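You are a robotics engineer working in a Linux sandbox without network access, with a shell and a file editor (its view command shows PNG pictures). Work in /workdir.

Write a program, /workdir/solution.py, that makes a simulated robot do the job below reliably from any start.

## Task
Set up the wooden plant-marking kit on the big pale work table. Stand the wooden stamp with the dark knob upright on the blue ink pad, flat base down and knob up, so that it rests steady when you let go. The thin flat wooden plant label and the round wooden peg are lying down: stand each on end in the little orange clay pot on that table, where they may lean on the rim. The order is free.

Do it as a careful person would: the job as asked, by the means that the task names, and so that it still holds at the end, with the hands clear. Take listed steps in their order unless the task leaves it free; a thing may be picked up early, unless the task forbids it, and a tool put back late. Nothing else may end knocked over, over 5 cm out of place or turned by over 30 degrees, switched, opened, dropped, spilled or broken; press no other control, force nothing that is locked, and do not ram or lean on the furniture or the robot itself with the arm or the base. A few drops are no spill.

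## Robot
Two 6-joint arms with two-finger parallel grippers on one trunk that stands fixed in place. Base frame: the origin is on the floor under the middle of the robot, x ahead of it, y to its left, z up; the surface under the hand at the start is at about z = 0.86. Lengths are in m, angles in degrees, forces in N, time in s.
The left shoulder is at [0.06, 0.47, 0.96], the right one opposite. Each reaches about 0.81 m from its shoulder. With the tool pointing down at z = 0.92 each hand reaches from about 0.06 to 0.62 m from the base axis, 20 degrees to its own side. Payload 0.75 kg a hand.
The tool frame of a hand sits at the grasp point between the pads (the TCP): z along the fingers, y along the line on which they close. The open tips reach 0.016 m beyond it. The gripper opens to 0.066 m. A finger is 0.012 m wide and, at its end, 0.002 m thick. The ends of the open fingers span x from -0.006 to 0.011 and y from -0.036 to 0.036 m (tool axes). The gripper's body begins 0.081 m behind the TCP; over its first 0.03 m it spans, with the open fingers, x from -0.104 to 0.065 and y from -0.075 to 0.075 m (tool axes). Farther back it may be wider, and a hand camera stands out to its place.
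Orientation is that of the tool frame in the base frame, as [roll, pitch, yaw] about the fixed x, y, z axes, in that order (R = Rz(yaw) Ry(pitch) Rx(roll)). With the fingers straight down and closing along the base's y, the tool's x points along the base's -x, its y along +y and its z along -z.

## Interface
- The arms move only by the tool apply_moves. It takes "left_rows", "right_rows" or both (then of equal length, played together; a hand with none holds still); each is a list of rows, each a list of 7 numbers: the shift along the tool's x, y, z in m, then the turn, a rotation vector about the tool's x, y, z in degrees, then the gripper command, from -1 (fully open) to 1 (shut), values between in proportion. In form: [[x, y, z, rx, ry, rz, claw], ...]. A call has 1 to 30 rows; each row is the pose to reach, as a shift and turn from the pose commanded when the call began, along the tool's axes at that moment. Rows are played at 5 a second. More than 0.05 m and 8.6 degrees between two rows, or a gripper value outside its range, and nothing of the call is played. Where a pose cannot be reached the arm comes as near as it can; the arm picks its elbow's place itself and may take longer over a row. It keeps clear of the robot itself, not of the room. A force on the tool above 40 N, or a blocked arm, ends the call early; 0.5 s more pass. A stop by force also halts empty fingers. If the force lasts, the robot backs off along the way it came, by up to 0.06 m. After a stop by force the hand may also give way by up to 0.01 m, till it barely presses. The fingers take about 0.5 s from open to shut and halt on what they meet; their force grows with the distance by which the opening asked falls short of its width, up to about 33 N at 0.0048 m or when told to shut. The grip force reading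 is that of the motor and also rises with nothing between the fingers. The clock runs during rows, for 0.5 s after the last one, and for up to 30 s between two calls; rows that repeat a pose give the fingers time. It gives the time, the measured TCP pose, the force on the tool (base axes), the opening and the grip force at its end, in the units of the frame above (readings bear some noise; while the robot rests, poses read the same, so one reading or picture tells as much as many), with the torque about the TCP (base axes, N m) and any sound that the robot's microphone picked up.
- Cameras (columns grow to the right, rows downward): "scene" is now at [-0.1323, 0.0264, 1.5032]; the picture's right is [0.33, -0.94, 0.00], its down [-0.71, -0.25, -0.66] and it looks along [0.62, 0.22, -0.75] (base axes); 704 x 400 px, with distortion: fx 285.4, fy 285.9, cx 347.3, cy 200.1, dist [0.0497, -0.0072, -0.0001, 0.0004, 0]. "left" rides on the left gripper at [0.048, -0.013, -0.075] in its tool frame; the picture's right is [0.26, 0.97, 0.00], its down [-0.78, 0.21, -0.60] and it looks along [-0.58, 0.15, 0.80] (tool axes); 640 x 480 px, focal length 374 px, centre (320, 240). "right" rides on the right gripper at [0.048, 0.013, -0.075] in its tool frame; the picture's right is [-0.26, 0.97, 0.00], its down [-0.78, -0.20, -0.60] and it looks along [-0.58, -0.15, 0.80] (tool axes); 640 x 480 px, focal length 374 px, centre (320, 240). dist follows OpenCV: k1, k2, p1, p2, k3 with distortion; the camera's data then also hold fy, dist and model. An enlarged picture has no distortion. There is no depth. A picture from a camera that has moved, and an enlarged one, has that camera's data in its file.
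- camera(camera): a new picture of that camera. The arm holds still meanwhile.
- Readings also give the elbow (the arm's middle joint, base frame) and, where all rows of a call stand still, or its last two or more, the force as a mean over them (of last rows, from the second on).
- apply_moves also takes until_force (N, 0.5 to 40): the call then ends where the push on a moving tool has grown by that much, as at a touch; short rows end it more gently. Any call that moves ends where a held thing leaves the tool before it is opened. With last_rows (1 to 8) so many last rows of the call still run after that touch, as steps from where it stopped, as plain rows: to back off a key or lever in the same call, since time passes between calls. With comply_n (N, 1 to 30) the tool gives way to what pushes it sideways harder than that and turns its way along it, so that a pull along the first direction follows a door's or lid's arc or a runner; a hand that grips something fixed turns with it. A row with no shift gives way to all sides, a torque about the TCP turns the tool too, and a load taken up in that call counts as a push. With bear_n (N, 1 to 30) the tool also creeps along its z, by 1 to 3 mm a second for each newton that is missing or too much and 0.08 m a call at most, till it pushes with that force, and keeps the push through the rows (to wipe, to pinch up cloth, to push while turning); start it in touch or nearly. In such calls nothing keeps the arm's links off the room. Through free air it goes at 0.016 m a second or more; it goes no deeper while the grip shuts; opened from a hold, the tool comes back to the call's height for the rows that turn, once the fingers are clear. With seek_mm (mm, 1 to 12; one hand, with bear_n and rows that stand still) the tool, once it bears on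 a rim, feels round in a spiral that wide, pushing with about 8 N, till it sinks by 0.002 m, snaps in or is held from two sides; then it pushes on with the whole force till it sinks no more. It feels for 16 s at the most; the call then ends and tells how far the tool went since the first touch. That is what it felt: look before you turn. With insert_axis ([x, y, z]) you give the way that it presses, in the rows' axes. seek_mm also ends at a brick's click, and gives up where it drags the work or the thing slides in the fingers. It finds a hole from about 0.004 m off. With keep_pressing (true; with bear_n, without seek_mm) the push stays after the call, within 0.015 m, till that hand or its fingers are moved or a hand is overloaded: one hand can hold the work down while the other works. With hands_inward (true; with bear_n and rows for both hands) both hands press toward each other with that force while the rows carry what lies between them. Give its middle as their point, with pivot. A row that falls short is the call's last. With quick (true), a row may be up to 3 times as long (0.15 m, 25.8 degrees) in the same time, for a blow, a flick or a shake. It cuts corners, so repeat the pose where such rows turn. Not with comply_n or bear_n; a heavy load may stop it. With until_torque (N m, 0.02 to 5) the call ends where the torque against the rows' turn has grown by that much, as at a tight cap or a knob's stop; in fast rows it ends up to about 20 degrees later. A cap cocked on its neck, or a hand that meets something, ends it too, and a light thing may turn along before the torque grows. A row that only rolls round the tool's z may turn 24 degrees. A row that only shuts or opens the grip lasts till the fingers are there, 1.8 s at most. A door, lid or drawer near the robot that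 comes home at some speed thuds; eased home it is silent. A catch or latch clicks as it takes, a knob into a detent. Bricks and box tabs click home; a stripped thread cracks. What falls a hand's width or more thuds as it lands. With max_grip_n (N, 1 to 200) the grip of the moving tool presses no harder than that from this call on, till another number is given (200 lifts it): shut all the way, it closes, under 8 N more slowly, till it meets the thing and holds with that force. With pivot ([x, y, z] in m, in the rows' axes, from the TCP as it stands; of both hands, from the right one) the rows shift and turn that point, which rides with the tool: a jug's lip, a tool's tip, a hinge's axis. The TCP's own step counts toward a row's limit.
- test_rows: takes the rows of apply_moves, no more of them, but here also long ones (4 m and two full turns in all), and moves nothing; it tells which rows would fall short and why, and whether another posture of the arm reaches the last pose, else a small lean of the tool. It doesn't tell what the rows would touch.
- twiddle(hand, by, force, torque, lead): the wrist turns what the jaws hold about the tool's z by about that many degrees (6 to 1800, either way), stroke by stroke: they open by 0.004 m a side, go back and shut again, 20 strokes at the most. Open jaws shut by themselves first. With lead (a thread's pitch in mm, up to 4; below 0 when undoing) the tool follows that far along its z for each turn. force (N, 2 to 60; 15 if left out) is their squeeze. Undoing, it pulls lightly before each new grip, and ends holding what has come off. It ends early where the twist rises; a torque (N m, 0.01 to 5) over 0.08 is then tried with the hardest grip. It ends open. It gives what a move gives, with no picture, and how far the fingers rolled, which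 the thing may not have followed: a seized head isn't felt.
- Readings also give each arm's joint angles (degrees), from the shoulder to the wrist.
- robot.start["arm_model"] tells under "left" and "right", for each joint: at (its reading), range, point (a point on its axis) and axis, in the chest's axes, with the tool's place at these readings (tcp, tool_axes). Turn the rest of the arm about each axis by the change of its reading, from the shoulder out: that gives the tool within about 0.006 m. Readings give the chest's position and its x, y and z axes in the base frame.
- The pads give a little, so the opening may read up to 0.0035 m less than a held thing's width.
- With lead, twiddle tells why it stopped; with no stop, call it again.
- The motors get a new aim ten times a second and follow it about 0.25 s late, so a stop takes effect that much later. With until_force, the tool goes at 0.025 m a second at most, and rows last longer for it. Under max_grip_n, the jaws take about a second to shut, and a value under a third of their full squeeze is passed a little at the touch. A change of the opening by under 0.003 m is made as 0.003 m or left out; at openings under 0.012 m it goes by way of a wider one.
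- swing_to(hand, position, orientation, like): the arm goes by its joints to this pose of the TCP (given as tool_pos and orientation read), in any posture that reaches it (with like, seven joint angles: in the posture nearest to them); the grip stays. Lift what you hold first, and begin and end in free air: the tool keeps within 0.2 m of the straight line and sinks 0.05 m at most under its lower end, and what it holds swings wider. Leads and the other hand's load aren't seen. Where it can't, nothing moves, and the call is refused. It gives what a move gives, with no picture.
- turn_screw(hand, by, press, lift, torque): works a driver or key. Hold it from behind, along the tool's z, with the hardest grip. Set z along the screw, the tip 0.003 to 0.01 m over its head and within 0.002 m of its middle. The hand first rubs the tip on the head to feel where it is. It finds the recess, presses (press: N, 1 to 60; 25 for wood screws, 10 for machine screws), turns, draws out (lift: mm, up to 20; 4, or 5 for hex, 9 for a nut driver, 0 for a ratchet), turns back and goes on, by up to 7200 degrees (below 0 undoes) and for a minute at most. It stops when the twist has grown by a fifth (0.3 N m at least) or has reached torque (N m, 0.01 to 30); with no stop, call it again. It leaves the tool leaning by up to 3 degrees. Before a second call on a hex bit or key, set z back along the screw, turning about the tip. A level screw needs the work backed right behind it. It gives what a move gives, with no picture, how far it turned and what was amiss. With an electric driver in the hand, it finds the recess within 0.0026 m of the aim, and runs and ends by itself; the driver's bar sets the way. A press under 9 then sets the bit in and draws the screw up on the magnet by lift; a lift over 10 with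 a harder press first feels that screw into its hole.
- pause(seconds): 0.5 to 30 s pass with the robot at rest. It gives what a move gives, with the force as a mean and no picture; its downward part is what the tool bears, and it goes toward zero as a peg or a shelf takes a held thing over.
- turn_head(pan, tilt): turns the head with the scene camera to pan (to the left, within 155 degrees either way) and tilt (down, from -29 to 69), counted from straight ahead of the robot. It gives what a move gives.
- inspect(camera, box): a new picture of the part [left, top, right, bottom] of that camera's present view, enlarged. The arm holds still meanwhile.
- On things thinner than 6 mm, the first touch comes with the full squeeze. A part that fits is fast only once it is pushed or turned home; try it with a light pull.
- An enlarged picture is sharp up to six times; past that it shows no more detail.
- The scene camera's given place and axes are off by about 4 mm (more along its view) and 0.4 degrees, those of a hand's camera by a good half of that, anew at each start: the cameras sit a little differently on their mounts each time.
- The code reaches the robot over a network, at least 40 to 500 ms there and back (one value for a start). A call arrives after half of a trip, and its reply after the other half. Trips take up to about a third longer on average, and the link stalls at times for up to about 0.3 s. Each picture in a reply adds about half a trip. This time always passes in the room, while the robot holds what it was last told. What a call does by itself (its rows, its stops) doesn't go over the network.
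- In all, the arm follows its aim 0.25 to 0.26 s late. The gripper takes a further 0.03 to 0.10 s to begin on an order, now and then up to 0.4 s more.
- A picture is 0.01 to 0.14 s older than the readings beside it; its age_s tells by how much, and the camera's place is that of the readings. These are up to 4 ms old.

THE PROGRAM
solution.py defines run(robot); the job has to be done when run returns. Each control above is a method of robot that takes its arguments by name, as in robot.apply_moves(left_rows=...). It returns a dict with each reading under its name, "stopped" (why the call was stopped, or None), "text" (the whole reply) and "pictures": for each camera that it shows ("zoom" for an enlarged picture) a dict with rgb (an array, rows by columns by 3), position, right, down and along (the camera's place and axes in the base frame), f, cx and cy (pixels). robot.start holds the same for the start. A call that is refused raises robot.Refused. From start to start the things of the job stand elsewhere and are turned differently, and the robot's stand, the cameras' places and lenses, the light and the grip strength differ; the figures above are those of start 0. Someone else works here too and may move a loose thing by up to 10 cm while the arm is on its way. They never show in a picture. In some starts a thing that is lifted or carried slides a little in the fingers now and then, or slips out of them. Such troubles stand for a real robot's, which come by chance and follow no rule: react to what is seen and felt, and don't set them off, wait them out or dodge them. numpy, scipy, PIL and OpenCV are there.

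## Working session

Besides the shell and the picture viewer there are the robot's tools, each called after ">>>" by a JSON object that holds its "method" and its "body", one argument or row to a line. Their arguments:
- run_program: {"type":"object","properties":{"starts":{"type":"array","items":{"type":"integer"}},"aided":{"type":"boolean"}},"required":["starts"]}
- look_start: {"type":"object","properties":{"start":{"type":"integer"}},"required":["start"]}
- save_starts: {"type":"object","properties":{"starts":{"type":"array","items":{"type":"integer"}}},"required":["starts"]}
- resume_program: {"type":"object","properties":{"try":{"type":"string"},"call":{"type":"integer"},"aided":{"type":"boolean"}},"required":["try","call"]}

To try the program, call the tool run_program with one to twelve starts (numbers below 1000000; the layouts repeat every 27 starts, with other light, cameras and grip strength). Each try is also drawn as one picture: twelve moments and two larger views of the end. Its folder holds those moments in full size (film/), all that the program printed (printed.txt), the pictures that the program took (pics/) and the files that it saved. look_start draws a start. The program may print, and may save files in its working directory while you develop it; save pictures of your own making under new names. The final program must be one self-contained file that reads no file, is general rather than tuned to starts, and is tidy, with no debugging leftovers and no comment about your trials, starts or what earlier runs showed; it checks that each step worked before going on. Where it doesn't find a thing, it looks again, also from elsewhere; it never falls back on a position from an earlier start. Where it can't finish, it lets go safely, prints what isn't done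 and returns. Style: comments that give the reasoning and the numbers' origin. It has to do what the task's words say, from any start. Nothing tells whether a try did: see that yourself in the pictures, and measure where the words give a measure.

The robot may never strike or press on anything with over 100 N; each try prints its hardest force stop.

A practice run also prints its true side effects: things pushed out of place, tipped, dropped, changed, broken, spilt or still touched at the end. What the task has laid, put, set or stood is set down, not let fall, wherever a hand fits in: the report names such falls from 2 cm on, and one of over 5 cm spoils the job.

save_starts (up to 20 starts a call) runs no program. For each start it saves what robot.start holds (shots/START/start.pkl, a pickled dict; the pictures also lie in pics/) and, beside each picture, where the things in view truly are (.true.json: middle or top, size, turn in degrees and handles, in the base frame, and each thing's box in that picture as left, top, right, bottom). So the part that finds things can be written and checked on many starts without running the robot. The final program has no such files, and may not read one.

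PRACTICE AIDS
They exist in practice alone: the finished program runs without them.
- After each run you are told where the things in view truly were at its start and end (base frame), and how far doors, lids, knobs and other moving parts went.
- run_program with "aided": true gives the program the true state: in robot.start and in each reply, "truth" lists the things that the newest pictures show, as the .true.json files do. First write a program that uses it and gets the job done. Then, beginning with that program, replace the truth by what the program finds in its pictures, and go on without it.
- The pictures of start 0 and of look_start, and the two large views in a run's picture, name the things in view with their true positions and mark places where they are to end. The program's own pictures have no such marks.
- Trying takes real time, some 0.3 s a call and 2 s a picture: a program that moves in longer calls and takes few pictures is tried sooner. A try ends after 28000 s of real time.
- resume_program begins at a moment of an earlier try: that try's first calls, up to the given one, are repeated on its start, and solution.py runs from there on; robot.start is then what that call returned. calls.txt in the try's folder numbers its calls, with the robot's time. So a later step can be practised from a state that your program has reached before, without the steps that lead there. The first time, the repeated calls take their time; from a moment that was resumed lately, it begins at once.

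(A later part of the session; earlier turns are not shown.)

```bash
cd /workdir && cat src/d_see.py
```

```text
# ---------------------------------------------------------------------------------- seeing

# The stretch of table that the arms can reach, as (x, y) corners, and a map's cell on it.
AREA_LOW, AREA_HIGH, CELL = np.array([0.17, -0.62]), np.array([0.80, 0.68]), 0.002
AREA_X, AREA_Y = np.meshgrid(*(np.arange(a, b, CELL) for a, b in zip(AREA_LOW, AREA_HIGH)),
                             indexing="ij")
FOUND = 0.45  # least contrast of a thing against its surroundings; a clear view gives 0.7 to 1

Match = namedtuple("Match", "contrast seen offset")


def area_points(height):
    return np.stack([AREA_X, AREA_Y, np.full_like(AREA_X, TABLE + height)], -1)


def disc(radius):
    return cv2.getStructuringElement(cv2.MORPH_ELLIPSE, (2 * int(radius) + 1,) * 2)


def fill_hull(mask, pixels, value=1):
    hull = cv2.convexHull(np.clip(pixels, -3000, 3000).astype(np.float32))
    cv2.fillConvexPoly(mask, np.round(hull * 8).astype(np.int32), value, shift=3)


def is_in(stick, pot):
    """Whether the stick's lower end is inside the pot."""
    low = min(stick.at(0), stick.at(HEIGHT[stick.kind]), key=lambda end: end[Z])
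    return norm((low - pot.at(0))[:2]) < POT_MOUTH_RADIUS and low[Z] < TABLE + HEIGHT["pot"]


def lying(kind, point, heading):
    """A stick flat on the table with its middle over the point."""
    half_thickness = {"peg": 0.007, "label": 0.002}[kind]
    return Thing(kind, shift(*point[:2], TABLE + half_thickness) @ turn(Z, heading) @ turn(Y, 90)
                 @ shift(z=-HEIGHT[kind] / 2))


def merit(find):
    """Ranks pairs of a thing and its match: clear and wholly in view is best."""
    thing, match = find
    fallen = thing.kind == "stamp" and not thing.standing  # unlikely, and it fits many outlines
    return match.contrast * np.sqrt(match.seen) - 0.08 * fallen


class Picture:
    """A picture with its camera, sorted into the colours of the kit."""

    def __init__(self, shot, correction=np.eye(4)):
        self.camera = correction @ camera_pose(shot)
        self.focal = np.array([shot["f"], shot.get("fy", shot["f"])])
        self.centre = np.array([shot["cx"], shot["cy"]]) - 0.5
        self.bend = (0, 0) if shot.get("dist") is None else shot["dist"][:2]
        self.size = np.array(shot["rgb"].shape[1::-1])
        self.sort_colours(shot["rgb"])

    def sort_colours(self, rgb):
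        """Colours are log ratios to green, less those of the table top: that takes out the
        light, the camera's cast and the shadows. Each ramp runs from about the table's value
        to the thing's own, so that its outline lies near one half."""
        red, light, blue = np.moveaxis(np.log(cv2.GaussianBlur(np.float32(rgb), (0, 0), 1) + 4), -1, 0)
        red, blue = red - light, blue - light
        pixels = self.project(area_points(0)[:-50:2, ::2])
        u, v = np.int32(pixels[self.shows(pixels)]).T
        if len(u) < 100:
            u, v = grid(np.arange(0, self.size[0], 8), np.arange(0, self.size[1], 8))
        table = np.abs(light[v, u] - np.percentile(light[v, u], 80)) < 0.3
        unclipped = table & (rgb[v, u, 0] <= max(248, np.percentile(rgb[v, u, 0][table], 5)))
        red = red - np.median(red[v, u][unclipped])
        blue = blue - np.median(blue[v, u][table])
        self.light = light = light - np.median(light[v, u][table])
        self.colours = {
            "blue": ramp(blue, 0.05, 0.55),
            "clay": ramp(red, 0.1, 0.42) * ramp(blue, 0.12, 0.02),
            "wood": ramp(red - blue, 0.06, 0.28) * ramp(red, 0.42, 0.28) * ramp(light, -1.3, -0.9),
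            "varnish": ramp(red - blue, 0.06, 0.18) * ramp(red, 0.42, 0.28) * ramp(light, -1.3, -0.9),
            "pale": ramp(blue, -0.02, -0.09) * ramp(red, 0.32, 0.18),
            "knob": (ramp(light, -0.35, -0.75) * ramp(red, 0.0, 0.1) * ramp(red, 0.55, 0.4)
                     * ramp(blue, -0.22, -0.12) * ramp(blue, 0.35, 0.2)),
            "green": ramp(red, -0.15, -0.33) * ramp(blue, 0.4, 0.25) * ramp(light, -0.3, -0.6),
            "red": ramp(red, 0.2, 0.45) * ramp(blue, -0.05, 0.08),
            "table": ramp(np.abs(light), 0.5, 0.3),
        }
        # The arms are dark grey and reach in from the picture's edge; what they hide is unknown.
        grey = (np.abs(red + 0.08) < 0.15) & (blue < 0.4) & ((light < -1) | (blue > 0.12) & (light < -0.3))
        blobs = label(cv2.dilate(cv2.morphologyEx(np.uint8(grey), cv2.MORPH_OPEN, disc(3)), disc(4)))[0]
        at_edge = np.r_[blobs[0], blobs[-1], blobs[:, 0], blobs[:, -1]]
        self.free = np.uint8(~np.isin(blobs, at_edge[at_edge > 0]))
        self.free[[0, -1]] = self.free[:, [0, -1]] = 0

    def project(self, points):
        local = (points - place(self.camera)) @ self.camera[:3, :3]
        flat = local[..., :2] / np.maximum(local[..., 2:], 0.01)
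        square = np.minimum((flat ** 2).sum(-1, keepdims=True), 3)
        bent = flat * (1 + self.bend[0] * square + self.bend[1] * square ** 2)
        return np.where(local[..., 2:] > 0.01, bent * self.focal + self.centre, -1e4)

    def shows(self, pixels):
        return ((pixels > 0) & (pixels < self.size - 1)).all(-1)

    def depth(self, point):
        return (point - place(self.camera)) @ self.camera[:3, Z]

    def scale(self, point):
        """Pixels to a metre at that point."""
        return self.focal[0] / max(self.depth(point), 0.03)

    def along_ray(self, point, height):
        """The point at that height over the table which is seen at the same pixel."""
        eye = place(self.camera)
        return eye + (point - eye) * (TABLE + height - eye[Z]) / (point[Z] - eye[Z])

    def rates(self, points, pivot):
        """How the pixels of points move with each part of a twist about the pivot."""
        small = 1e-5
        moved = carry(np.array([twisted(small * unit, pivot) for unit in np.eye(6)]), points)
        return np.moveaxis(self.project(moved) - self.project(points), 0, -1) / small

    def visible(self, thing, others):
        """The pixels in which this thing would not be hidden by an arm or by the others."""
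        hidden = np.zeros_like(self.free)
        for other in others:
            holds_it = other.kind == "pot" and thing.kind in GOAL and is_in(thing, other)
            nearer = norm(other.middle - place(self.camera)) < norm(thing.middle - place(self.camera))
            nearer |= other.kind in STICKS and other.standing  # too close to the other to tell
            if other.kind == thing.kind or not (holds_it or nearer) or self.depth(other.middle) < 0.05:
                continue
            if other.kind == "pad" and thing.kind != "pot":
                continue  # too flat to hide anything, and the stamp may stand on it
            mask = np.zeros_like(hidden)
            for part in other.parts():
                fill_hull(mask, self.project(part.points))
            if holds_it:
                mouth = lathed("", (POT_MOUTH_RADIUS, HEIGHT["pot"])).points
                fill_hull(mask, self.project(carry(other.pose, mouth)), 0)
            hidden |= mask
        return np.float32(self.free & ~cv2.dilate(hidden, disc(2)))

    def match(self, thing, visible, reach=0):
        """How much more the thing's outline holds of its colours than a ring round it does,
        at the best offset within so many pixels, and what share of it is in view there."""
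        parts = sorted(thing.parts(), key=lambda part: norm(part.points.mean(0) - place(self.camera)))[::-1]
        outlines = [self.project(part.points) for part in parts]
        ring = int(np.clip(0.005 * self.scale(thing.middle), 3, 12))
        corners = np.clip(np.vstack(outlines), -200, self.size + 200)
        low = np.floor(corners.min(0)) - ring - 1
        size = np.int32(np.ceil(corners.max(0)) + ring + 2 - low)
        if (low + size < 0).any() or (low > self.size).any():
            return Match(0, 0, np.zeros(2))
        colours = sorted({part.colour for part in parts} - {None})
        stencil = np.zeros(size[::-1], np.uint8)
        for part, outline in zip(parts, outlines):
            fill_hull(stencil, outline - low, 1 + (colours + [None]).index(part.colour))

        def window(image):
            return cv2.getRectSubPix(image, tuple(size + 2 * reach), tuple(low + (size - 1) / 2))

        def total(image, mask):
            if reach:
                return cv2.matchTemplate(image, np.float32(mask), cv2.TM_CCORR)
            return image[mask].sum().reshape(1, 1)

        def mean(image, mask):  # the 8 pixels keep a mere sliver from counting
            return total(image * free, mask) / (total(free, mask) + 8)

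        free, maps = window(visible), [window(self.colours[colour]) for colour in colours]
        body = stencil > 0
        # A colour counts as far as its part is in view; the stamp's knob double, because its
        # varnished base may gleam like the table.
        patches = [stencil == k + 1 for k in range(len(colours))]
        weights = [(1 + (colour == "knob")) * ramp(total(free, patch) / (patch.sum() + 1), 0, 0.3) + 1e-3
                   for colour, patch in zip(colours, patches)]
        inside = np.average(list(map(mean, maps, patches)), 0, weights)
        around = mean(np.max(maps, 0), (cv2.dilate(np.uint8(body), disc(ring)) > 0) & ~body)
        seen = np.maximum(total(free, body), 0) / max(body.sum(), 1)
        contrast = (inside - around) * ramp(seen, 0.05, 0.3)
        v, u = np.unravel_index(contrast.argmax(), contrast.shape)
        return Match(contrast[v, u], seen[reach, reach], np.array([u, v]) - reach)

    def edges(self, thing, visible, reach):
        """Points on the thing's outline, their outward normals in the picture, and how far
        along those the outline is really found."""
        # The sticker matters only where it faces the camera, and has no outline of its own.
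        facing = (place(self.camera) - thing.middle) @ thing.pose[:3, Y] < -0.02
        parts = [part for part in thing.parts() if part.colour or facing]
        pixels = [self.project(part.points) for part in parts]
        hulls = [cv2.convexHull(np.float32(p), returnPoints=False)[:, 0] for p in pixels]
        sides = [np.roll(p[hull], -1, 0) - p[hull] for p, hull in zip(pixels, hulls)]
        outward = [side[:, ::-1] * [1, -1] / (norm(side)[:, None] + 1e-9) for side in sides]
        points, normals = [], []
        for k, part in enumerate(parts):
            run = np.r_[0, np.cumsum(norm(sides[k]))]
            stops = np.arange(2, min(run[-1], 3000), 4)
            corners = part.points[np.r_[hulls[k], hulls[k][0]]]
            found = np.column_stack([np.interp(stops, run, c) for c in corners.T])
            keep = self.shows(self.project(found)) & bool(part.colour)
            for j in set(range(len(parts))) - {k}:  # where parts overlap there is no outline
                beyond = ((self.project(found)[:, None] - pixels[j][hulls[j]]) * outward[j]).sum(-1)
                keep &= beyond.max(1, initial=-1) > 1
            points.append(found[keep])
            normals.append(outward[k][np.searchsorted(run, stops) - 1][keep])
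        points, normals = np.vstack(points), np.vstack(normals)
        steps = np.arange(-reach, reach + 0.1, 0.5)
        probes = (self.project(points)[:, None] + steps[:, None] * normals[:, None]).T[::-1]
        colour = np.max([map_coordinates(self.colours[c], probes, order=1)
                         for c in {part.colour for part in parts} - {None}], 0)
        # The outline is where the best unbroken stretch of the thing's colour ends.
        sums = np.cumsum(colour - 0.5, 0)
        end = (sums - np.minimum.accumulate(sums)).argmax(0)
        good = (end > 0) & (end < len(steps) - 1) & map_coordinates(visible, probes, order=0).all(0)
        return points[good], normals[good], steps[end[good]] + 0.25

    def align(self, things, plays, others, pivot, doubt, twist, reach):
        """The twist of the things about the pivot that lays their outlines on the picture.

        doubt is its covariance beforehand; plays tell how far each thing may be off by itself.
        Returns the twist, and the information and the pull that the picture gives for it.
        """
        masks = [self.visible(thing, others) for thing in things]
        for reach in np.geomspace(max(reach, 4), 4, 6):
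            information, pull = np.zeros((6, 6)), np.zeros(6)
            for thing, play, mask in zip(things, plays, masks):
                thing = thing.moved(twisted(twist, pivot))
                points, normals, miss = self.edges(thing, mask, round(reach))
                rows = np.einsum("ni,nij->nj", normals, self.rates(points, pivot))
                # Neighbouring points err together, so each counts as good to 2.5 pixels only.
                weight = 1 / (1 + (3 * miss / reach) ** 2) / 2.5 ** 2
                # Blur makes an outline grow or shrink; that and the play are solved out.
                slack = np.c_[np.ones(len(miss)), normals * play * self.scale(thing.middle)]
                both = np.c_[slack, rows, miss + rows @ twist]
                sums = both.T @ (both * weight[:, None])
                sums = sums[3:, 3:] - sums[3:, :3] @ np.linalg.solve(sums[:3, :3] + np.eye(3), sums[:3, 3:])
                information, pull = information + sums[:6, :6], pull + sums[:6, 6]
            twist = doubt @ np.linalg.solve(np.eye(6) + information @ doubt, pull)
        return twist, information, pull

    def slide(self, stick, visible):
        """How far a lying stick has to be moved along itself to end where its colour ends.
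        Its outline tells that badly when one end is hidden."""
        length = HEIGHT[stick.kind]
        across, along = np.meshgrid(np.linspace(-0.008, 0.008, 7), np.arange(-0.1, length + 0.1, 0.001))
        probes = self.project(carry(stick.pose, np.stack([0 * along, across, along], -1))).T[::-1]
        in_view = map_coordinates(visible, probes, order=0).all(0)
        colour = map_coordinates(self.colours[SHAPES[stick.kind][0].colour], probes, order=1)
        coloured = binary_closing(in_view & (np.sort(colour, 0)[-2] > 0.4), np.ones(6))
        along, runs = along[:, 0], label(coloured)[0]
        overlap = runs[coloured & (along > 0) & (along < length)]
        if len(overlap) < 20:
            return 0.0
        first, last = np.flatnonzero(runs == np.bincount(overlap).argmax())[[0, -1]]
        most, least = along[first], along[last] - length
        ends = [most] * bool(in_view[first - 3]) + [least] * bool(in_view[(last + 3) % len(along)])
        if least - most > 0.012 or (len(ends) == 2 and most - least > 0.012):
            return 0.0  # that stretch is not the stick's length, so it tells nothing
        return np.mean(ends) if ends else np.clip(0, least, most)

    def refine(self, thing, others, reach, doubt=None, pivot=None):
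        """The thing where this picture shows it within reach, and how well it matches there.
        Unless a covariance tells otherwise, it may only have slid and turned on the table."""
        on_table = doubt is None
        if on_table:
            doubt, pivot = np.diag([0, 0, 0.15, 0.02, 0.02, 0]) ** 2, thing.middle
        visible, scale = self.visible(thing, others), self.scale(thing.middle)
        match = self.match(thing, visible, int(min(reach * scale, 100)))
        if match.contrast < FOUND / 2:
            return thing, match
        rows = self.rates(thing.middle[None], pivot)[0]
        twist = doubt @ rows.T @ np.linalg.solve(rows @ doubt @ rows.T + np.eye(2), match.offset)
        if on_table and thing.kind in STICKS:
            twist[3:] += thing.pose[:3, Z] * self.slide(thing.moved(twisted(twist, pivot)), visible)
        twist = self.align([thing], [0], others, pivot, doubt, twist, 0.007 * scale)[0]
        thing = thing.moved(twisted(twist, pivot))
        return thing, self.match(thing, visible)

    def best(self, guesses, others):
        """The guess that matches best, and its match."""
        visible = self.visible(guesses[0], others)
        return max(((guess, self.match(guess, visible)) for guess in guesses),
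                   key=lambda pair: pair[1].contrast)

    def from_above(self, colour, height):
        """A colour as a map of the table, true to scale for what is at that height."""
        pixels = np.float32(self.project(area_points(height)))
        return cv2.remap(self.colours[colour] * self.free, pixels, None, cv2.INTER_LINEAR)

    def spots(self, colour, height, length, width, limits):
        """Up to three places with x within the limits, as point and heading, where a patch of
        this colour and size stands out. With no width the patch is a disc."""
        view = self.from_above(colour, height)
        # The floor is as yellow as the wood; whatever is much wider than the patch is dropped.
        view = cv2.morphologyEx(view, cv2.MORPH_TOPHAT, disc((width or length) / CELL + 4))
        x, y = np.meshgrid(*[np.arange(-36, 37) * CELL] * 2, indexing="ij")
        headings = np.arange(0, 180, 7.5) if width else [0]
        answers = []
        for heading in headings:
            c, s = np.cos(np.radians(heading)), np.sin(np.radians(heading))
            out = np.maximum(np.abs(c * x + s * y) - length / 2, np.abs(c * y - s * x) - width / 2)
            out = out if width else np.hypot(x, y) - length / 2
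            body, ring = out < 0, (out > 0.002) & (out < 0.009)
            answers.append(cv2.filter2D(view, -1, body / body.sum() - ring / ring.sum()))
        answer = np.max(answers, 0) * (AREA_X > limits[0]) * (AREA_X < limits[1])
        for _ in range(3):
            i, j = np.unravel_index(answer.argmax(), answer.shape)
            if answer[i, j] < 0.15:
                return
            yield area_points(height)[i, j], headings[np.argmax([a[i, j] for a in answers])]
            answer[np.hypot(AREA_X - AREA_X[i, j], AREA_Y - AREA_Y[i, j]) < length / 2] = 0

    def search(self, kind, others, limits):
        """The places on the table where this kind of thing shows, each with its match."""
        colour, height, length, width = {
            "pad": ("blue", 0.013, 0.085, 0.056), "pot": ("clay", 0.068, 0.074, 0),
            "stamp": ("knob", 0.062, 0.028, 0), "peg": ("wood", 0.007, 0.1, 0.014),
            "label": ("pale", 0.003, 0.12, 0.018)}[kind]
        for point, heading in self.spots(colour, height, length, width, limits):
            if kind == "stamp":
                guesses = [self.best(way, others)[0] for way in self.stamp_guesses(point)]
            elif kind in STICKS:  # they are alike in colour, so both are tried on each spot
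                guesses = [lying(stick, point, heading) for stick in STICKS]
            else:
                guesses = [Thing(kind, shift(*point[:2], TABLE) @ turn(Z, heading))]
            thing, match = max((self.refine(guess, others, 0.008) for guess in guesses), key=merit)
            # Any wooden edge looks somewhat like a stick, so a stick has to be clearer.
            least = 0.6 if kind in STICKS else FOUND
            if thing.kind == kind and match.contrast > least and thing.middle[X] > limits[0]:
                yield self.onto_pad(thing, others), match

    def search_pot(self, kind, pot, others):
        """The best match for a stick that stands in the pot, upright or against the rim."""
        out, where, side = grid([0.004, 0.013], np.arange(0, 360, 60), np.arange(0, 360, 12))
        foot = out * np.exp(1j * np.radians(where))
        to_rim = 0.025 * np.exp(1j * np.radians(side)) - foot
        lean = np.degrees(np.arctan2(np.abs(to_rim), HEIGHT["pot"] - POT_FLOOR))
        feet = pot.pose @ shift(foot.real, foot.imag, POT_FLOOR)
        poses = np.concatenate([feet @ turn(Z, np.angle(to_rim, deg=True)) @ turn(Y, lean), feet[::30]])
        thing, _ = self.best([Thing(kind, pose) for pose in poses], others)
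        rough = self.best([Thing(kind, thing.pose @ turn(Z, spin)) for spin in range(0, 180, 20)]
                          + [thing.reversed()], others)
        doubt = np.diag([0.05, 0.05, 0.05, 0.003, 0.003, 0.001]) ** 2
        return max(rough, self.refine(rough[0], others, 0.002, doubt, thing.at(0)), key=merit)

    def right_way_round(self, stick, others):
        """The stick with its top end, the peg's ball or the label's writing, told from its foot."""
        ways = [stick, stick.reversed()]
        if stick.kind == "peg":
            # The neck behind the ball leaves a notch in each side of the outline.
            image = self.colours["wood"]
            y, z = grid([-0.0062, -0.0055, 0.0055, 0.0062], np.linspace(0.0838, 0.0868, 5))
        else:
            image = np.minimum(self.light - np.median(self.light), -0.25)  # dark ink
            y, z = grid(np.linspace(-0.005, 0.005, 8), np.linspace(0.065, 0.105, 40))
        marks = [self.project(carry(way.pose, np.c_[0 * y, y, z])) for way in ways]
        return ways[np.argmin([map_coordinates(image, m.T[::-1], order=1).mean() for m in marks])]

    def stamp_guesses(self, knob):
        """For each way that the stamp may stand or lie, its poses with the knob seen there."""
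        spins = turn(Z, np.arange(0, 360, 15))
        # Fallen, it rests on the knob and on a long or a short side of its base.
        for height, way in ((0.06, np.eye(4)), (0.0138, turn(Y, 86) @ turn(Z, 90)),
                            (0.0138, turn(Y, 86) @ turn(Z, -90)), (0.0138, turn(Y, 106))):
            poses = shift(*self.along_ray(knob, height)) @ spins @ way @ shift(z=-0.06)
            yield [Thing("stamp", pose) for pose in poses]

    def onto_pad(self, thing, others):
        """One view gives no height; but what would be inside the pad must be on top of it."""
        for pad in (other for other in others if other.kind == "pad" and thing.kind in GOAL):
            spots = cover(thing)[:, :3] * [1, 1, 0] + [0, 0, TABLE + 0.005]
            if (pad.solids()[0].distance(spots) < 0).mean() > 0.3:
                raised = self.along_ray(thing.middle, thing.middle[Z] - TABLE + HEIGHT["pad"])
                return self.refine(thing.moved(shift(*raised - thing.middle)), others, 0.002)[0]
        return thing
```

```bash
cd /workdir && head -c 29000 src/e_job.py
```

```text
# --------------------------------------------------------------------------------- the job

ROUNDS = 16  # three are needed when nothing is moved and nothing slips
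# The two mills at the back, as the head camera shows them: the colour of each one's base plate,
# and the height of the crank handle that sticks out 0.12 m before the plate's front edge.
MILLS = (("green", 0.965), ("red", 0.925))
# A stick that pokes out of the pot looks like one that lies half hidden behind it,
# so it is surely on the table only where this share of it is in view.
WHOLE = 0.85


def same_place(a, b):
    """Whether two sightings agree within 3 mm, whichever way round the thing was taken."""
    axis = Z if a.kind in STICKS else X
    aligned = a.kind == "pot" or abs(a.pose[:3, axis] @ b.pose[:3, axis]) > np.cos(np.radians(5))
    return aligned and norm(a.middle - b.middle) < 0.003


class Job:
    def __init__(self, robot):
        self.robot = robot
        self.arms = [Arm(robot, "left"), Arm(robot, "right")]
        self.things = {}  # by kind, all that is known and not in a hand
        self.fixtures = []  # solids round the machines
        self.front = self.back = None  # x of the table's edge, and of the nearest machines
        self.carried = set()  # kinds that have been in a hand, so may be in the pot
        self.tries = {(arm.side, kind): 0 for arm in self.arms for kind in GOAL}
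        self.overview = None

    def others(self, *kinds):
        return [thing for kind, thing in self.things.items() if kind not in kinds]

    def solids(self, *kinds):
        """Everything to keep clear of, save the things of these kinds."""
        return self.fixtures + [solid for thing in self.others(*kinds) for solid in thing.solids()]

    # The head camera.

    def enlarge(self, points, border):
        """An enlarged picture of the part of the view that holds these points."""
        pixels = self.overview.project(np.array(points))
        border = border * self.overview.scale(np.mean(points, 0))
        box = np.clip([pixels.min(0) - border, pixels.max(0) + border], 0, self.overview.size)
        reply = self.robot.inspect(camera="scene", box=[int(edge) for edge in box.ravel()])
        return Picture(reply["pictures"]["zoom"])

    def close_up(self, *things):
        return self.enlarge([thing.at(height) for thing in things
                             for height in (0, HEIGHT[thing.kind])], 0.06)

    def tiles(self):
        """The whole work area in two pictures that overlap by more than the label's length."""
        return [self.enlarge([(x, y, TABLE) for x in (AREA_LOW[X], AREA_HIGH[X]) for y in ys], 0.01)
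                for ys in ((AREA_LOW[Y], 0.11), (-0.05, AREA_HIGH[Y]))]

    def find_bounds(self, tiles):
        """Find the table's front edge, and fence off the row of machines along its back."""
        def from_above(colour, height):
            return np.max([tile.from_above(colour, height) for tile in tiles], 0)

        # The table's front face looks like a label, so nothing is looked for before the edge.
        bright = from_above("table", 0)[:, np.abs(AREA_Y[0]) < 0.4].mean(1) > 0.7
        self.front = AREA_X[bright.argmax(), 0]
        x, y = np.meshgrid(*[np.arange(-36, 37) * CELL] * 2, indexing="ij")
        # The front strip of a base plate, 0.11 m wide, with bare table before and beside it.
        plate = (x >= 0) & (x < 0.024) & (np.abs(y) < 0.055)
        bare = (x > -0.024) & (x < 0.024) & (np.abs(y) < 0.07) & ~plate
        fronts, fixtures = [], []
        for colour, height in MILLS:
            answer = cv2.filter2D(from_above(colour, 0.006), -1, plate / plate.sum() - bare / bare.sum())
            if answer.max() < 0.25:
                raise Setback(f"the {colour} mill is not in sight")
            fronts.append(area_points(0).reshape(-1, 3)[answer.argmax()])
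            # A plate may be half hidden, so its handle is then measured by itself.
            handle = Thing("handle", shift(*fronts[-1][:2] - [0.12, 0], height) @ turn(Y, 90))
            doubt = np.diag([0, 0, 0, 0.01, 0.02, 0]) ** 2
            found, match = self.close_up(handle).refine(handle, [], 0.035, doubt, handle.middle)
            radius, handle = (0.017, found) if match.contrast > FOUND else (0.03, handle)
            fixtures.append(Solid(handle.pose, (-radius, -radius, -0.005), (radius, radius, 0.12), True))
        # Wheel and cranks stand 0.032 m before the plates; further right, a press 0.06 m.
        # All are taken 5 mm larger than they are: better to brush the kit than a machine.
        self.back, right = np.mean(fronts, 0)[X] - 0.037, fronts[0][Y] - 0.2
        self.fixtures = fixtures + [Solid(shift(), (self.back, right, 0), (2, 2, 2)),
                                    Solid(shift(), (self.back - 0.03, -2, 0), (2, right, 2))]

    def search(self, kind, pictures, least_seen=0):
        """The best find of a thing on the table in any of the pictures, or None."""
        finds = [find for picture in pictures
                 for find in picture.search(kind, self.others(kind), (self.front, self.back + 0.015))]
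        return max((find for find in finds if find[1].seen >= least_seen), key=merit, default=None)

    def find(self, kind, tiles, least_seen=0):
        """Look for one thing on the table, then measure it in a close-up. None if not found."""
        find, known = self.search(kind, tiles, least_seen), self.things.get(kind)
        if find is None:
            return None
        if known and kind not in self.carried and same_place(find[0], known):
            return known
        picture = self.close_up(find[0])
        thing = (self.search(kind, [picture], least_seen) or find)[0]
        return picture.right_way_round(thing, self.others()) if kind in STICKS else thing

    def find_in_pot(self, kinds, picture):
        """Find these sticks in the pot, the clearest first, since it may hide the other."""
        while kinds := [kind for kind in kinds if kind not in self.things]:
            thing, match = max((picture.search_pot(kind, self.things["pot"], self.others())
                                for kind in kinds), key=lambda find: find[1].contrast)
            if match.contrast < FOUND * 0.8:
                return
            self.things[thing.kind] = thing

    def survey(self):
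        """Find all five things anew, with a hand camera where the head camera fails."""
        tiles = self.tiles()
        if not self.fixtures:
            self.find_bounds(tiles)
        last = dict(self.things)
        for kind in KIT:
            self.things[kind] = self.find(kind, tiles, WHOLE * (kind in STICKS))
            if self.things[kind] is None:
                del self.things[kind]
        potted = [kind for kind in STICKS if kind in last and last[kind].standing]
        if potted and "pot" in self.things:
            self.find_in_pot(potted, self.close_up(Thing("label", self.things["pot"].pose)))
        for kind in (kind for kind in KIT if kind not in self.things):
            glimpse = self.find(kind, tiles)
            if glimpse and kind not in self.carried:
                self.things[kind] = glimpse
            else:
                self.scout(kind, glimpse or last.get(kind))

    # The hand cameras.

    def look(self, arm, target=None):
        """Match the arm to the known things that its camera shows.

        Returns the picture and the kinds that were seen in their places. The target counts
        most, so that what error remains lies elsewhere.
        """
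        shot = self.robot.camera(camera=arm.side)["pictures"][arm.side]
        picture = Picture(shot, arm.pose @ np.linalg.inv(arm.read_pose))
        others = self.others() + ([arm.held.moved(arm.pose)] if arm.held else [])
        rows, pivot = arm.sensitivity(arm.joints), place(arm.pose)
        doubt = rows @ arm.doubt @ rows.T
        sights = []
        for thing in sorted(self.others(), key=lambda thing: thing.kind != target):
            if picture.depth(thing.middle) < 0.05 or (thing.kind in STICKS and thing.standing):
                continue  # behind the camera, or in the pot, where its pose is known but roughly
            rates = picture.rates(thing.middle[None], pivot)[0]
            spread = np.sqrt(np.linalg.eigvalsh(rates @ doubt @ rates.T).max())
            match = picture.match(thing, picture.visible(thing, others), int(min(3 * spread + 6, 100)))
            if match.contrast > FOUND * 0.8:
                noise = 3 + picture.scale(thing.middle) * (0.002 + 0.02 * (1 - match.seen))
                sights.append((thing, rates / noise, match.offset / noise))
        # One error of the hand has to explain all offsets; a moved thing will not fit in.
        for count in range(len(sights), 0, -1):
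            for chosen in combinations(sights, count):
                things, rates, offsets = zip(*chosen)
                rates, offsets = np.vstack(rates), np.concatenate(offsets)
                weighed = np.linalg.solve(rates @ doubt @ rates.T + np.eye(2 * count), offsets)
                if offsets @ weighed > 10 + 4 * count:
                    continue
                plays = [0.0005 if thing.kind == target else 0.0015 for thing in things]
                reach = 0.007 * max(picture.scale(thing.middle) for thing in things)
                twist, information, pull = picture.align(
                    things, plays, others, pivot, doubt, doubt @ rates.T @ weighed, reach)
                motion = twisted(twist, pivot)
                if all(picture.match(thing.moved(motion), picture.visible(thing, others)).contrast
                       > FOUND * 0.8 for thing in things):
                    # The things seem to have moved by the opposite of the hand's error.
                    noise = np.linalg.inv(information + np.eye(6) * 1e-3)
                    believed = arm.pose
                    arm.learn(rows, -noise @ pull, noise)
                    picture.camera = arm.pose @ np.linalg.inv(believed) @ picture.camera
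                    return picture, {thing.kind for thing in things}
        return picture, set()

    def viewpoint(self, arm, point, near):
        """Joints, close to the given ones, for a view of the point and of many known things."""
        rng = np.random.default_rng(sum(self.tries.values()))
        heading, tilt, roll, back = rng.uniform([0, 0, -180, 0.13], [360, 45, 180, 0.2], (6000, 4)).T
        # That puts the point a little above the gap between the fingertips in the picture.
        poses = shift(*point) @ pointing(heading, tilt) @ turn(Z, roll) @ shift(0.2 * back, 0, -back)
        cost = np.abs(arm.joints_for(poses) - near).max(-1) / 40
        marks = np.array([point] + [thing.middle for thing in self.others()])
        camera = poses @ arm.mount
        local = carry(np.linalg.inv(camera), marks)
        framed = (np.abs(local[..., :2]) < local[..., 2:] * [0.7, 0.5]).all(-1)
        finger = FINGER_BALLS + [0, OPEN / 2, 0, 0.003]
        fingers = np.vstack([finger, finger * [1, -1, 1, 1]])
        framed &= in_view(place(camera), marks, carry(poses, fingers[:, :3]), fingers[:, 3])
        cost += np.where(framed[:, 0], -0.6 * framed.sum(-1), np.inf)
        # Before its first look the hand may be a good centimetre off, so it keeps well away.
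        lower = [(poses, OPEN), (shift(0.015, 0, -0.03) @ poses, OPEN)]
        cost = rate(arm, lower, self.solids(), cost + 4)
        if not np.isfinite(cost.min()):
            raise Setback(f"the {arm.side} hand gets no view of the place")
        return arm.joints_for(poses[cost.argmin()])

    def scout(self, kind, last):
        """Search with a hand camera: where the thing last was, behind the pot, and all over."""
        points = [last.middle] if last else []
        if "pot" in self.things:
            points.append(self.overview.along_ray(self.things["pot"].at(HEIGHT["pot"]), 0))
        points += [np.array([x, y, TABLE]) for y in (0.35, 0.1, -0.1, -0.35) for x in (0.32, 0.52)]
        for point in points:
            arm = self.arms[int(point[Y] < 0)]
            self.park([other for other in self.arms if other is not arm])
            self.travel(arm, self.viewpoint(arm, point, arm.joints))
            picture = self.look(arm)[0]
            if find := self.search(kind, [picture], WHOLE):
                self.things[kind] = find[0]
            elif kind in STICKS and kind in self.carried and "pot" in self.things:
                self.find_in_pot([kind], picture)
            if kind in self.things:
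                break
        self.park(self.arms)

    # Moving things.

    def travel(self, arm, joints, more_solids=()):
        arm.follow(plan_route(arm, joints, self.solids() + list(more_solids)))

    def park(self, arms, more_solids=()):
        """Take these arms out to the sides, open, where they hide nothing from the head camera."""
        for arm in arms:
            joints = arm.joints_for(shift(0.25, -0.55 * arm.sign, 1.16) @ pointing(0, 0))
            if np.abs(joints - arm.joints).max() > 10:
                self.travel(arm, joints, more_solids)
            if arm.claw > -1:
                arm.grip(OPEN)

    def in_place(self, thing, picture, arm):
        """Whether the head camera shows the thing where it was. None if it is hidden."""
        others = self.others() + ([arm.held.moved(arm.pose)] if arm.held else [])
        found, match = picture.refine(thing, others, 0.01)
        if match.contrast > FOUND:
            return bool(norm(found.middle - thing.middle) < 0.006)
        return False if match.seen > 0.4 else None

    def confirm(self, arm, kind):
        """See that the thing is still there, and return how far the grasp has to follow it."""
        thing = self.things[kind]
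        picture, seen = self.look(arm, kind)
        slide = picture.slide(thing, picture.visible(thing, self.others())) if kind in STICKS else 0
        if kind in seen and abs(slide) < 0.025:
            # Under 6 mm is more likely the slant of the view than a misplaced end.
            motion = shift(*thing.pose[:3, Z] * slide * (abs(slide) > 0.006))
            self.things[kind] = thing.moved(motion)
            return motion
        if self.in_place(thing, self.close_up(thing), arm):
            return shift()
        raise Setback(f"the {kind} is not where it was")

    def pick(self, arm, kind, grasp):
        thing = self.things[kind]
        self.travel(arm, self.viewpoint(arm, thing.middle, arm.joints_for(shift(z=HOVER) @ grasp)))
        grasp = self.confirm(arm, kind) @ grasp
        self.travel(arm, arm.joints_for(shift(z=HOVER) @ grasp))
        arm.grip(APPROACH[kind])
        grasp = self.confirm(arm, kind) @ grasp
        arm.settle(shift(z=0.02) @ grasp, 0.003)
        grasp = self.confirm(arm, kind) @ grasp
        if thing.standing:
            arm.settle(grasp)
        else:
            # The label is but 4 mm thick, so the fingertips feel for the table first.
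            arm.settle(shift(z=0.014) @ grasp)
            arm.line(shift(z=0.008) @ grasp)
            if arm.lower(0.02):
                too_high = place(arm.pose)[Z] - place(grasp)[Z]
                if abs(too_high) < 0.007:  # more is no error of the arm: the tips met something else
                    arm.learn(arm.sensitivity(arm.joints)[5:], [-too_high], np.eye(1) * 0.001 ** 2)
            else:  # this end juts out over an edge
                arm.settle(shift(z=-0.004) @ grasp)
        arm.grip(0)
        arm.held, arm.taken_at = in_hand(self.things.pop(kind), arm.pose), arm.pose
        self.carried.add(kind)
        self.check_hold(arm)
        arm.line(shift(z=HOVER) @ grasp, 0.008)
        self.check_hold(arm)

    def check_hold(self, arm):
        """The opening reads the thing's width, less up to 3.5 mm that the pads give."""
        kind = arm.held.kind
        if not WIDTH[kind] - 0.008 < arm.opening < WIDTH[kind] + 0.005:
            if arm.opening < 0.001:  # even the label held by its faces reads more
                arm.held = None
            raise Setback(f"the {kind} is not properly in the fingers")

    def measure_hold(self, arm, picture):
        """See how the thing sits in the fingers: it may have slid, or swivelled about them."""
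        tool = arm.pose
        axes = np.kron(np.eye(2), tool[:3, :3])
        doubt = axes @ np.diag([0.025, 0.1, 0.025, 0.005, 0.003, 0.005]) ** 2 @ axes.T
        thing, match = picture.refine(arm.held.moved(tool), self.others(), 0.025, doubt, place(tool))
        if match.contrast > FOUND:
            arm.held = thing.moved(np.linalg.inv(tool))

    def site(self, kind, side_costs=np.zeros(len(SIDES))):
        return Site(self.things[GOAL[kind]], self.solids(kind, GOAL[kind]),
                    place(self.overview.camera), side_costs)

    def deliver(self, arm, side_costs):
        """Carry the held thing to its base and set it down."""
        kind, just_found = arm.held.kind, False
        for _ in range(7):
            base = self.things[GOAL[kind]]
            cost, tool = plan_goal(arm, self.site(kind, side_costs))
            if not np.isfinite(cost):
                break
            self.travel(arm, arm.joints_for(shift(z=CARRY_IN[kind]) @ tool))
            self.check_hold(arm)
            planned = arm.held.moved(tool)
            seen_by_hand = base.kind in self.look(arm, base.kind)[1]
            picture = self.close_up(base, arm.held.moved(arm.pose))
            in_place = self.in_place(base, picture, arm)
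            if in_place or (in_place is None and (seen_by_hand or just_found)):
                self.measure_hold(arm, picture)
                now = arm.held.moved(tool)
                if norm(now.at(0) - planned.at(0)) > 0.015 or abs(now.lean - planned.lean) > 6:
                    continue  # it sits so differently in the fingers that the plan is void
                if self.set_down(arm, shift(*planned.at(0) - now.at(0)) @ tool):
                    return
            self.find_base_again(arm, base)
            just_found = True
        raise Setback(f"the {kind} cannot be brought to the {GOAL[kind]}")

    def find_base_again(self, arm, base):
        """Take the held thing aside, out of the head camera's way, and look for its base."""
        x, y, spin = grid(*[np.arange(-0.24, 0.25, 0.04)] * 2, [-50, -25, 0, 25, 50])
        poses = shift(x, y, 0.03) @ shift(*place(arm.pose)) @ turn(Z, spin) @ shift(*-place(arm.pose)) @ arm.pose
        # It may have been moved by 0.1 m, so all that lies so far round it should show.
        around = carry(base.pose, np.r_[lathed("", (0.13, 0), (0.06, 0.03)).points])
        shows = in_view(place(self.overview.camera), around, *arm.balls(arm.joints_for(poses), arm.opening))
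        cost = 20 * (~shows).mean(-1) + 4 * np.hypot(x, y) + np.abs(spin) / 100
        cost += 10 * ramp(place(poses)[:, X], self.front + 0.08, self.front)  # stay over the table
        cost = rate(arm, [(poses, arm.opening)], self.solids(), cost)
        self.travel(arm, arm.joints_for(poses[cost.argmin()]))
        self.check_hold(arm)
        found = self.find(base.kind, self.tiles(), 0.75)
        if found is None:
            raise Setback(f"the {base.kind} is not in sight")
        potted = [kind for kind in STICKS if base.kind == "pot" and self.is_done(kind)]
        self.things[base.kind] = found
        for kind in potted:
            self.things[kind] = self.things[kind].moved(shift(*found.middle - base.middle))

    def set_down(self, arm, tool):
        """Lower the held thing and let go, unless its base has gone at the last moment."""
        kind = arm.held.kind
        arm.settle(shift(z=CARRY_IN[kind]) @ tool, 0.003)
        arm.settle(shift(z=0.018) @ tool, 0.002)
        arm.line(shift(z=0.01) @ tool)
        self.check_hold(arm)
        base = self.things[GOAL[kind]]
        if self.in_place(base, self.close_up(base), arm) is False:
            arm.line(shift(z=CARRY_IN[kind]) @ tool)
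            return False
        # The stamp must stand before it is let go. A stick needs no push, which would only
        # swivel it: it stops at the pot's floor as reckoned, or sooner if it touches.
        arm.lower(0.024 if kind == "stamp" else 0.014)
        self.let_go(arm)
        return True

    def let_go(self, arm):
        thing, arm.held = arm.held.moved(arm.pose), None
        arm.grip(RELEASE[thing.kind])
        arm.line(arm.pose @ shift(z=-HOVER), 0.008)
        self.things[thing.kind] = thing
        if thing.kind in STICKS and thing.standing:
            # It has toppled to the rim, on a side that is not known yet: give it a wide berth.
            reach = Solid(self.things["pot"].pose, (-0.05, -0.05, 0), (0.05, 0.05, 0.125), True)
            self.park([arm], [reach])

    def put_back(self, arm):
        """Lay the held thing down as it was picked up, on the nearest free spot."""
        x, y = grid(*[np.arange(-0.12, 0.13, 0.02)] * 2)
        poses = shift(x, y) @ arm.taken_at
        balls = cover(arm.held)
        off_table = Solid(shift(), (-2, -2, 0), (self.front, 2, 2))
        gap = gaps(self.solids() + [off_table], carry(poses, balls[:, :3]), balls[:, 3]).min(-1)
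        cost = rate(arm, [(shift(z=HOVER) @ poses, OPEN), (poses, OPEN)], self.solids(),
                    5 * np.hypot(x, y) + crowding(gap))
        spot = poses[cost.argmin()]
        if norm(place(arm.pose) - place(arm.taken_at)) > 0.01:  # else it is not lifted yet
            self.travel(arm, arm.joints_for(shift(z=HOVER) @ spot))
            arm.line(shift(z=HOVER - 0.01) @ spot)
            arm.lower(HOVER + HEIGHT["pad"])
        self.let_go(arm)

    def free(self, arm):
        """After a setback: put down what the hand holds, or lift it out from among the things."""
        if arm.held and arm.opening > 0.001:
            self.put_back(arm)
        elif place(arm.pose)[Z] < TABLE + 0.06:
            arm.line(shift(z=HOVER) @ arm.pose)
        arm.held = None

    def plans(self, kind, site):
        return [plan_transfer(arm, self.things[kind], site, self.tries[arm.side, kind])
                for arm in self.arms]

    def transfer(self, kind):
        site = self.site(kind)
        if kind == "peg" and "label" in self.things and not self.is_done("label"):
            # The label is harder to bring in, so the peg leaves it the best side of the pot.
            site = self.site(kind, sides_taken(self.plans("label", self.site("label"))))
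        cost, arm, grasp, _ = min(self.plans(kind, site), key=lambda plan: plan.cost)
        self.tries[arm.side, kind] += 1
        if not np.isfinite(cost):
            raise Setback(f"neither arm can bring the {kind} to the {GOAL[kind]}")
        self.pick(arm, kind, grasp)
        self.deliver(arm, site.side_costs)

    def is_done(self, kind):
        thing, base = self.things.get(kind), self.things.get(GOAL[kind])
        if thing is None or base is None:
            return False
        if kind in STICKS:
            return is_in(thing, base) and thing.standing
        # Upright at the height of the felt, with its whole sole on the pad.
        sole = carry(np.linalg.inv(base.pose) @ thing.pose, SHAPES["stamp"][0].points[::2])
        spare = SHAPES["pad"][0].points.max(0) - np.abs(sole)
        return thing.lean < 10 and spare[:, :2].min() > -0.003 and sole[:, Z].min() > HEIGHT["pad"] / 2

    def work(self):
        """Go on till all is seen to be done, and return what is not."""
        for round_number in range(ROUNDS + 1):
            try:
                for arm in self.arms:
                    self.free(arm)
                self.park(self.arms)
                if self.overview is None:
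                    self.robot.turn_head(pan=0, tilt=45)  # takes in the whole work area
                    self.overview = Picture(self.robot.camera(camera="scene")["pictures"]["scene"])
                self.survey()
                # The peg goes in before the label: it is shorter, so leaves more room to work.
                left = [kind for kind in GOAL if not self.is_done(kind)
                        and kind in self.things and GOAL[kind] in self.things]
                if not left or round_number == ROUNDS:
                    break
                self.transfer(min(left, key=lambda kind: sum(
                    self.tries[arm.side, kind] for arm in self.arms) // 3))
            except (Setback, self.robot.Refused) as setback:
                print(f"Trying again: {setback}.")
        return [kind for kind in GOAL if not self.is_done(kind)]


def run(robot):
    undone = Job(robot).work()
    for kind in undone:
        print(f"Not done: the {kind} is not seen standing at the {GOAL[kind]}.")
    if not undone:
        print("Done: the stamp stands on the pad, the peg and the label in the pot.")
```

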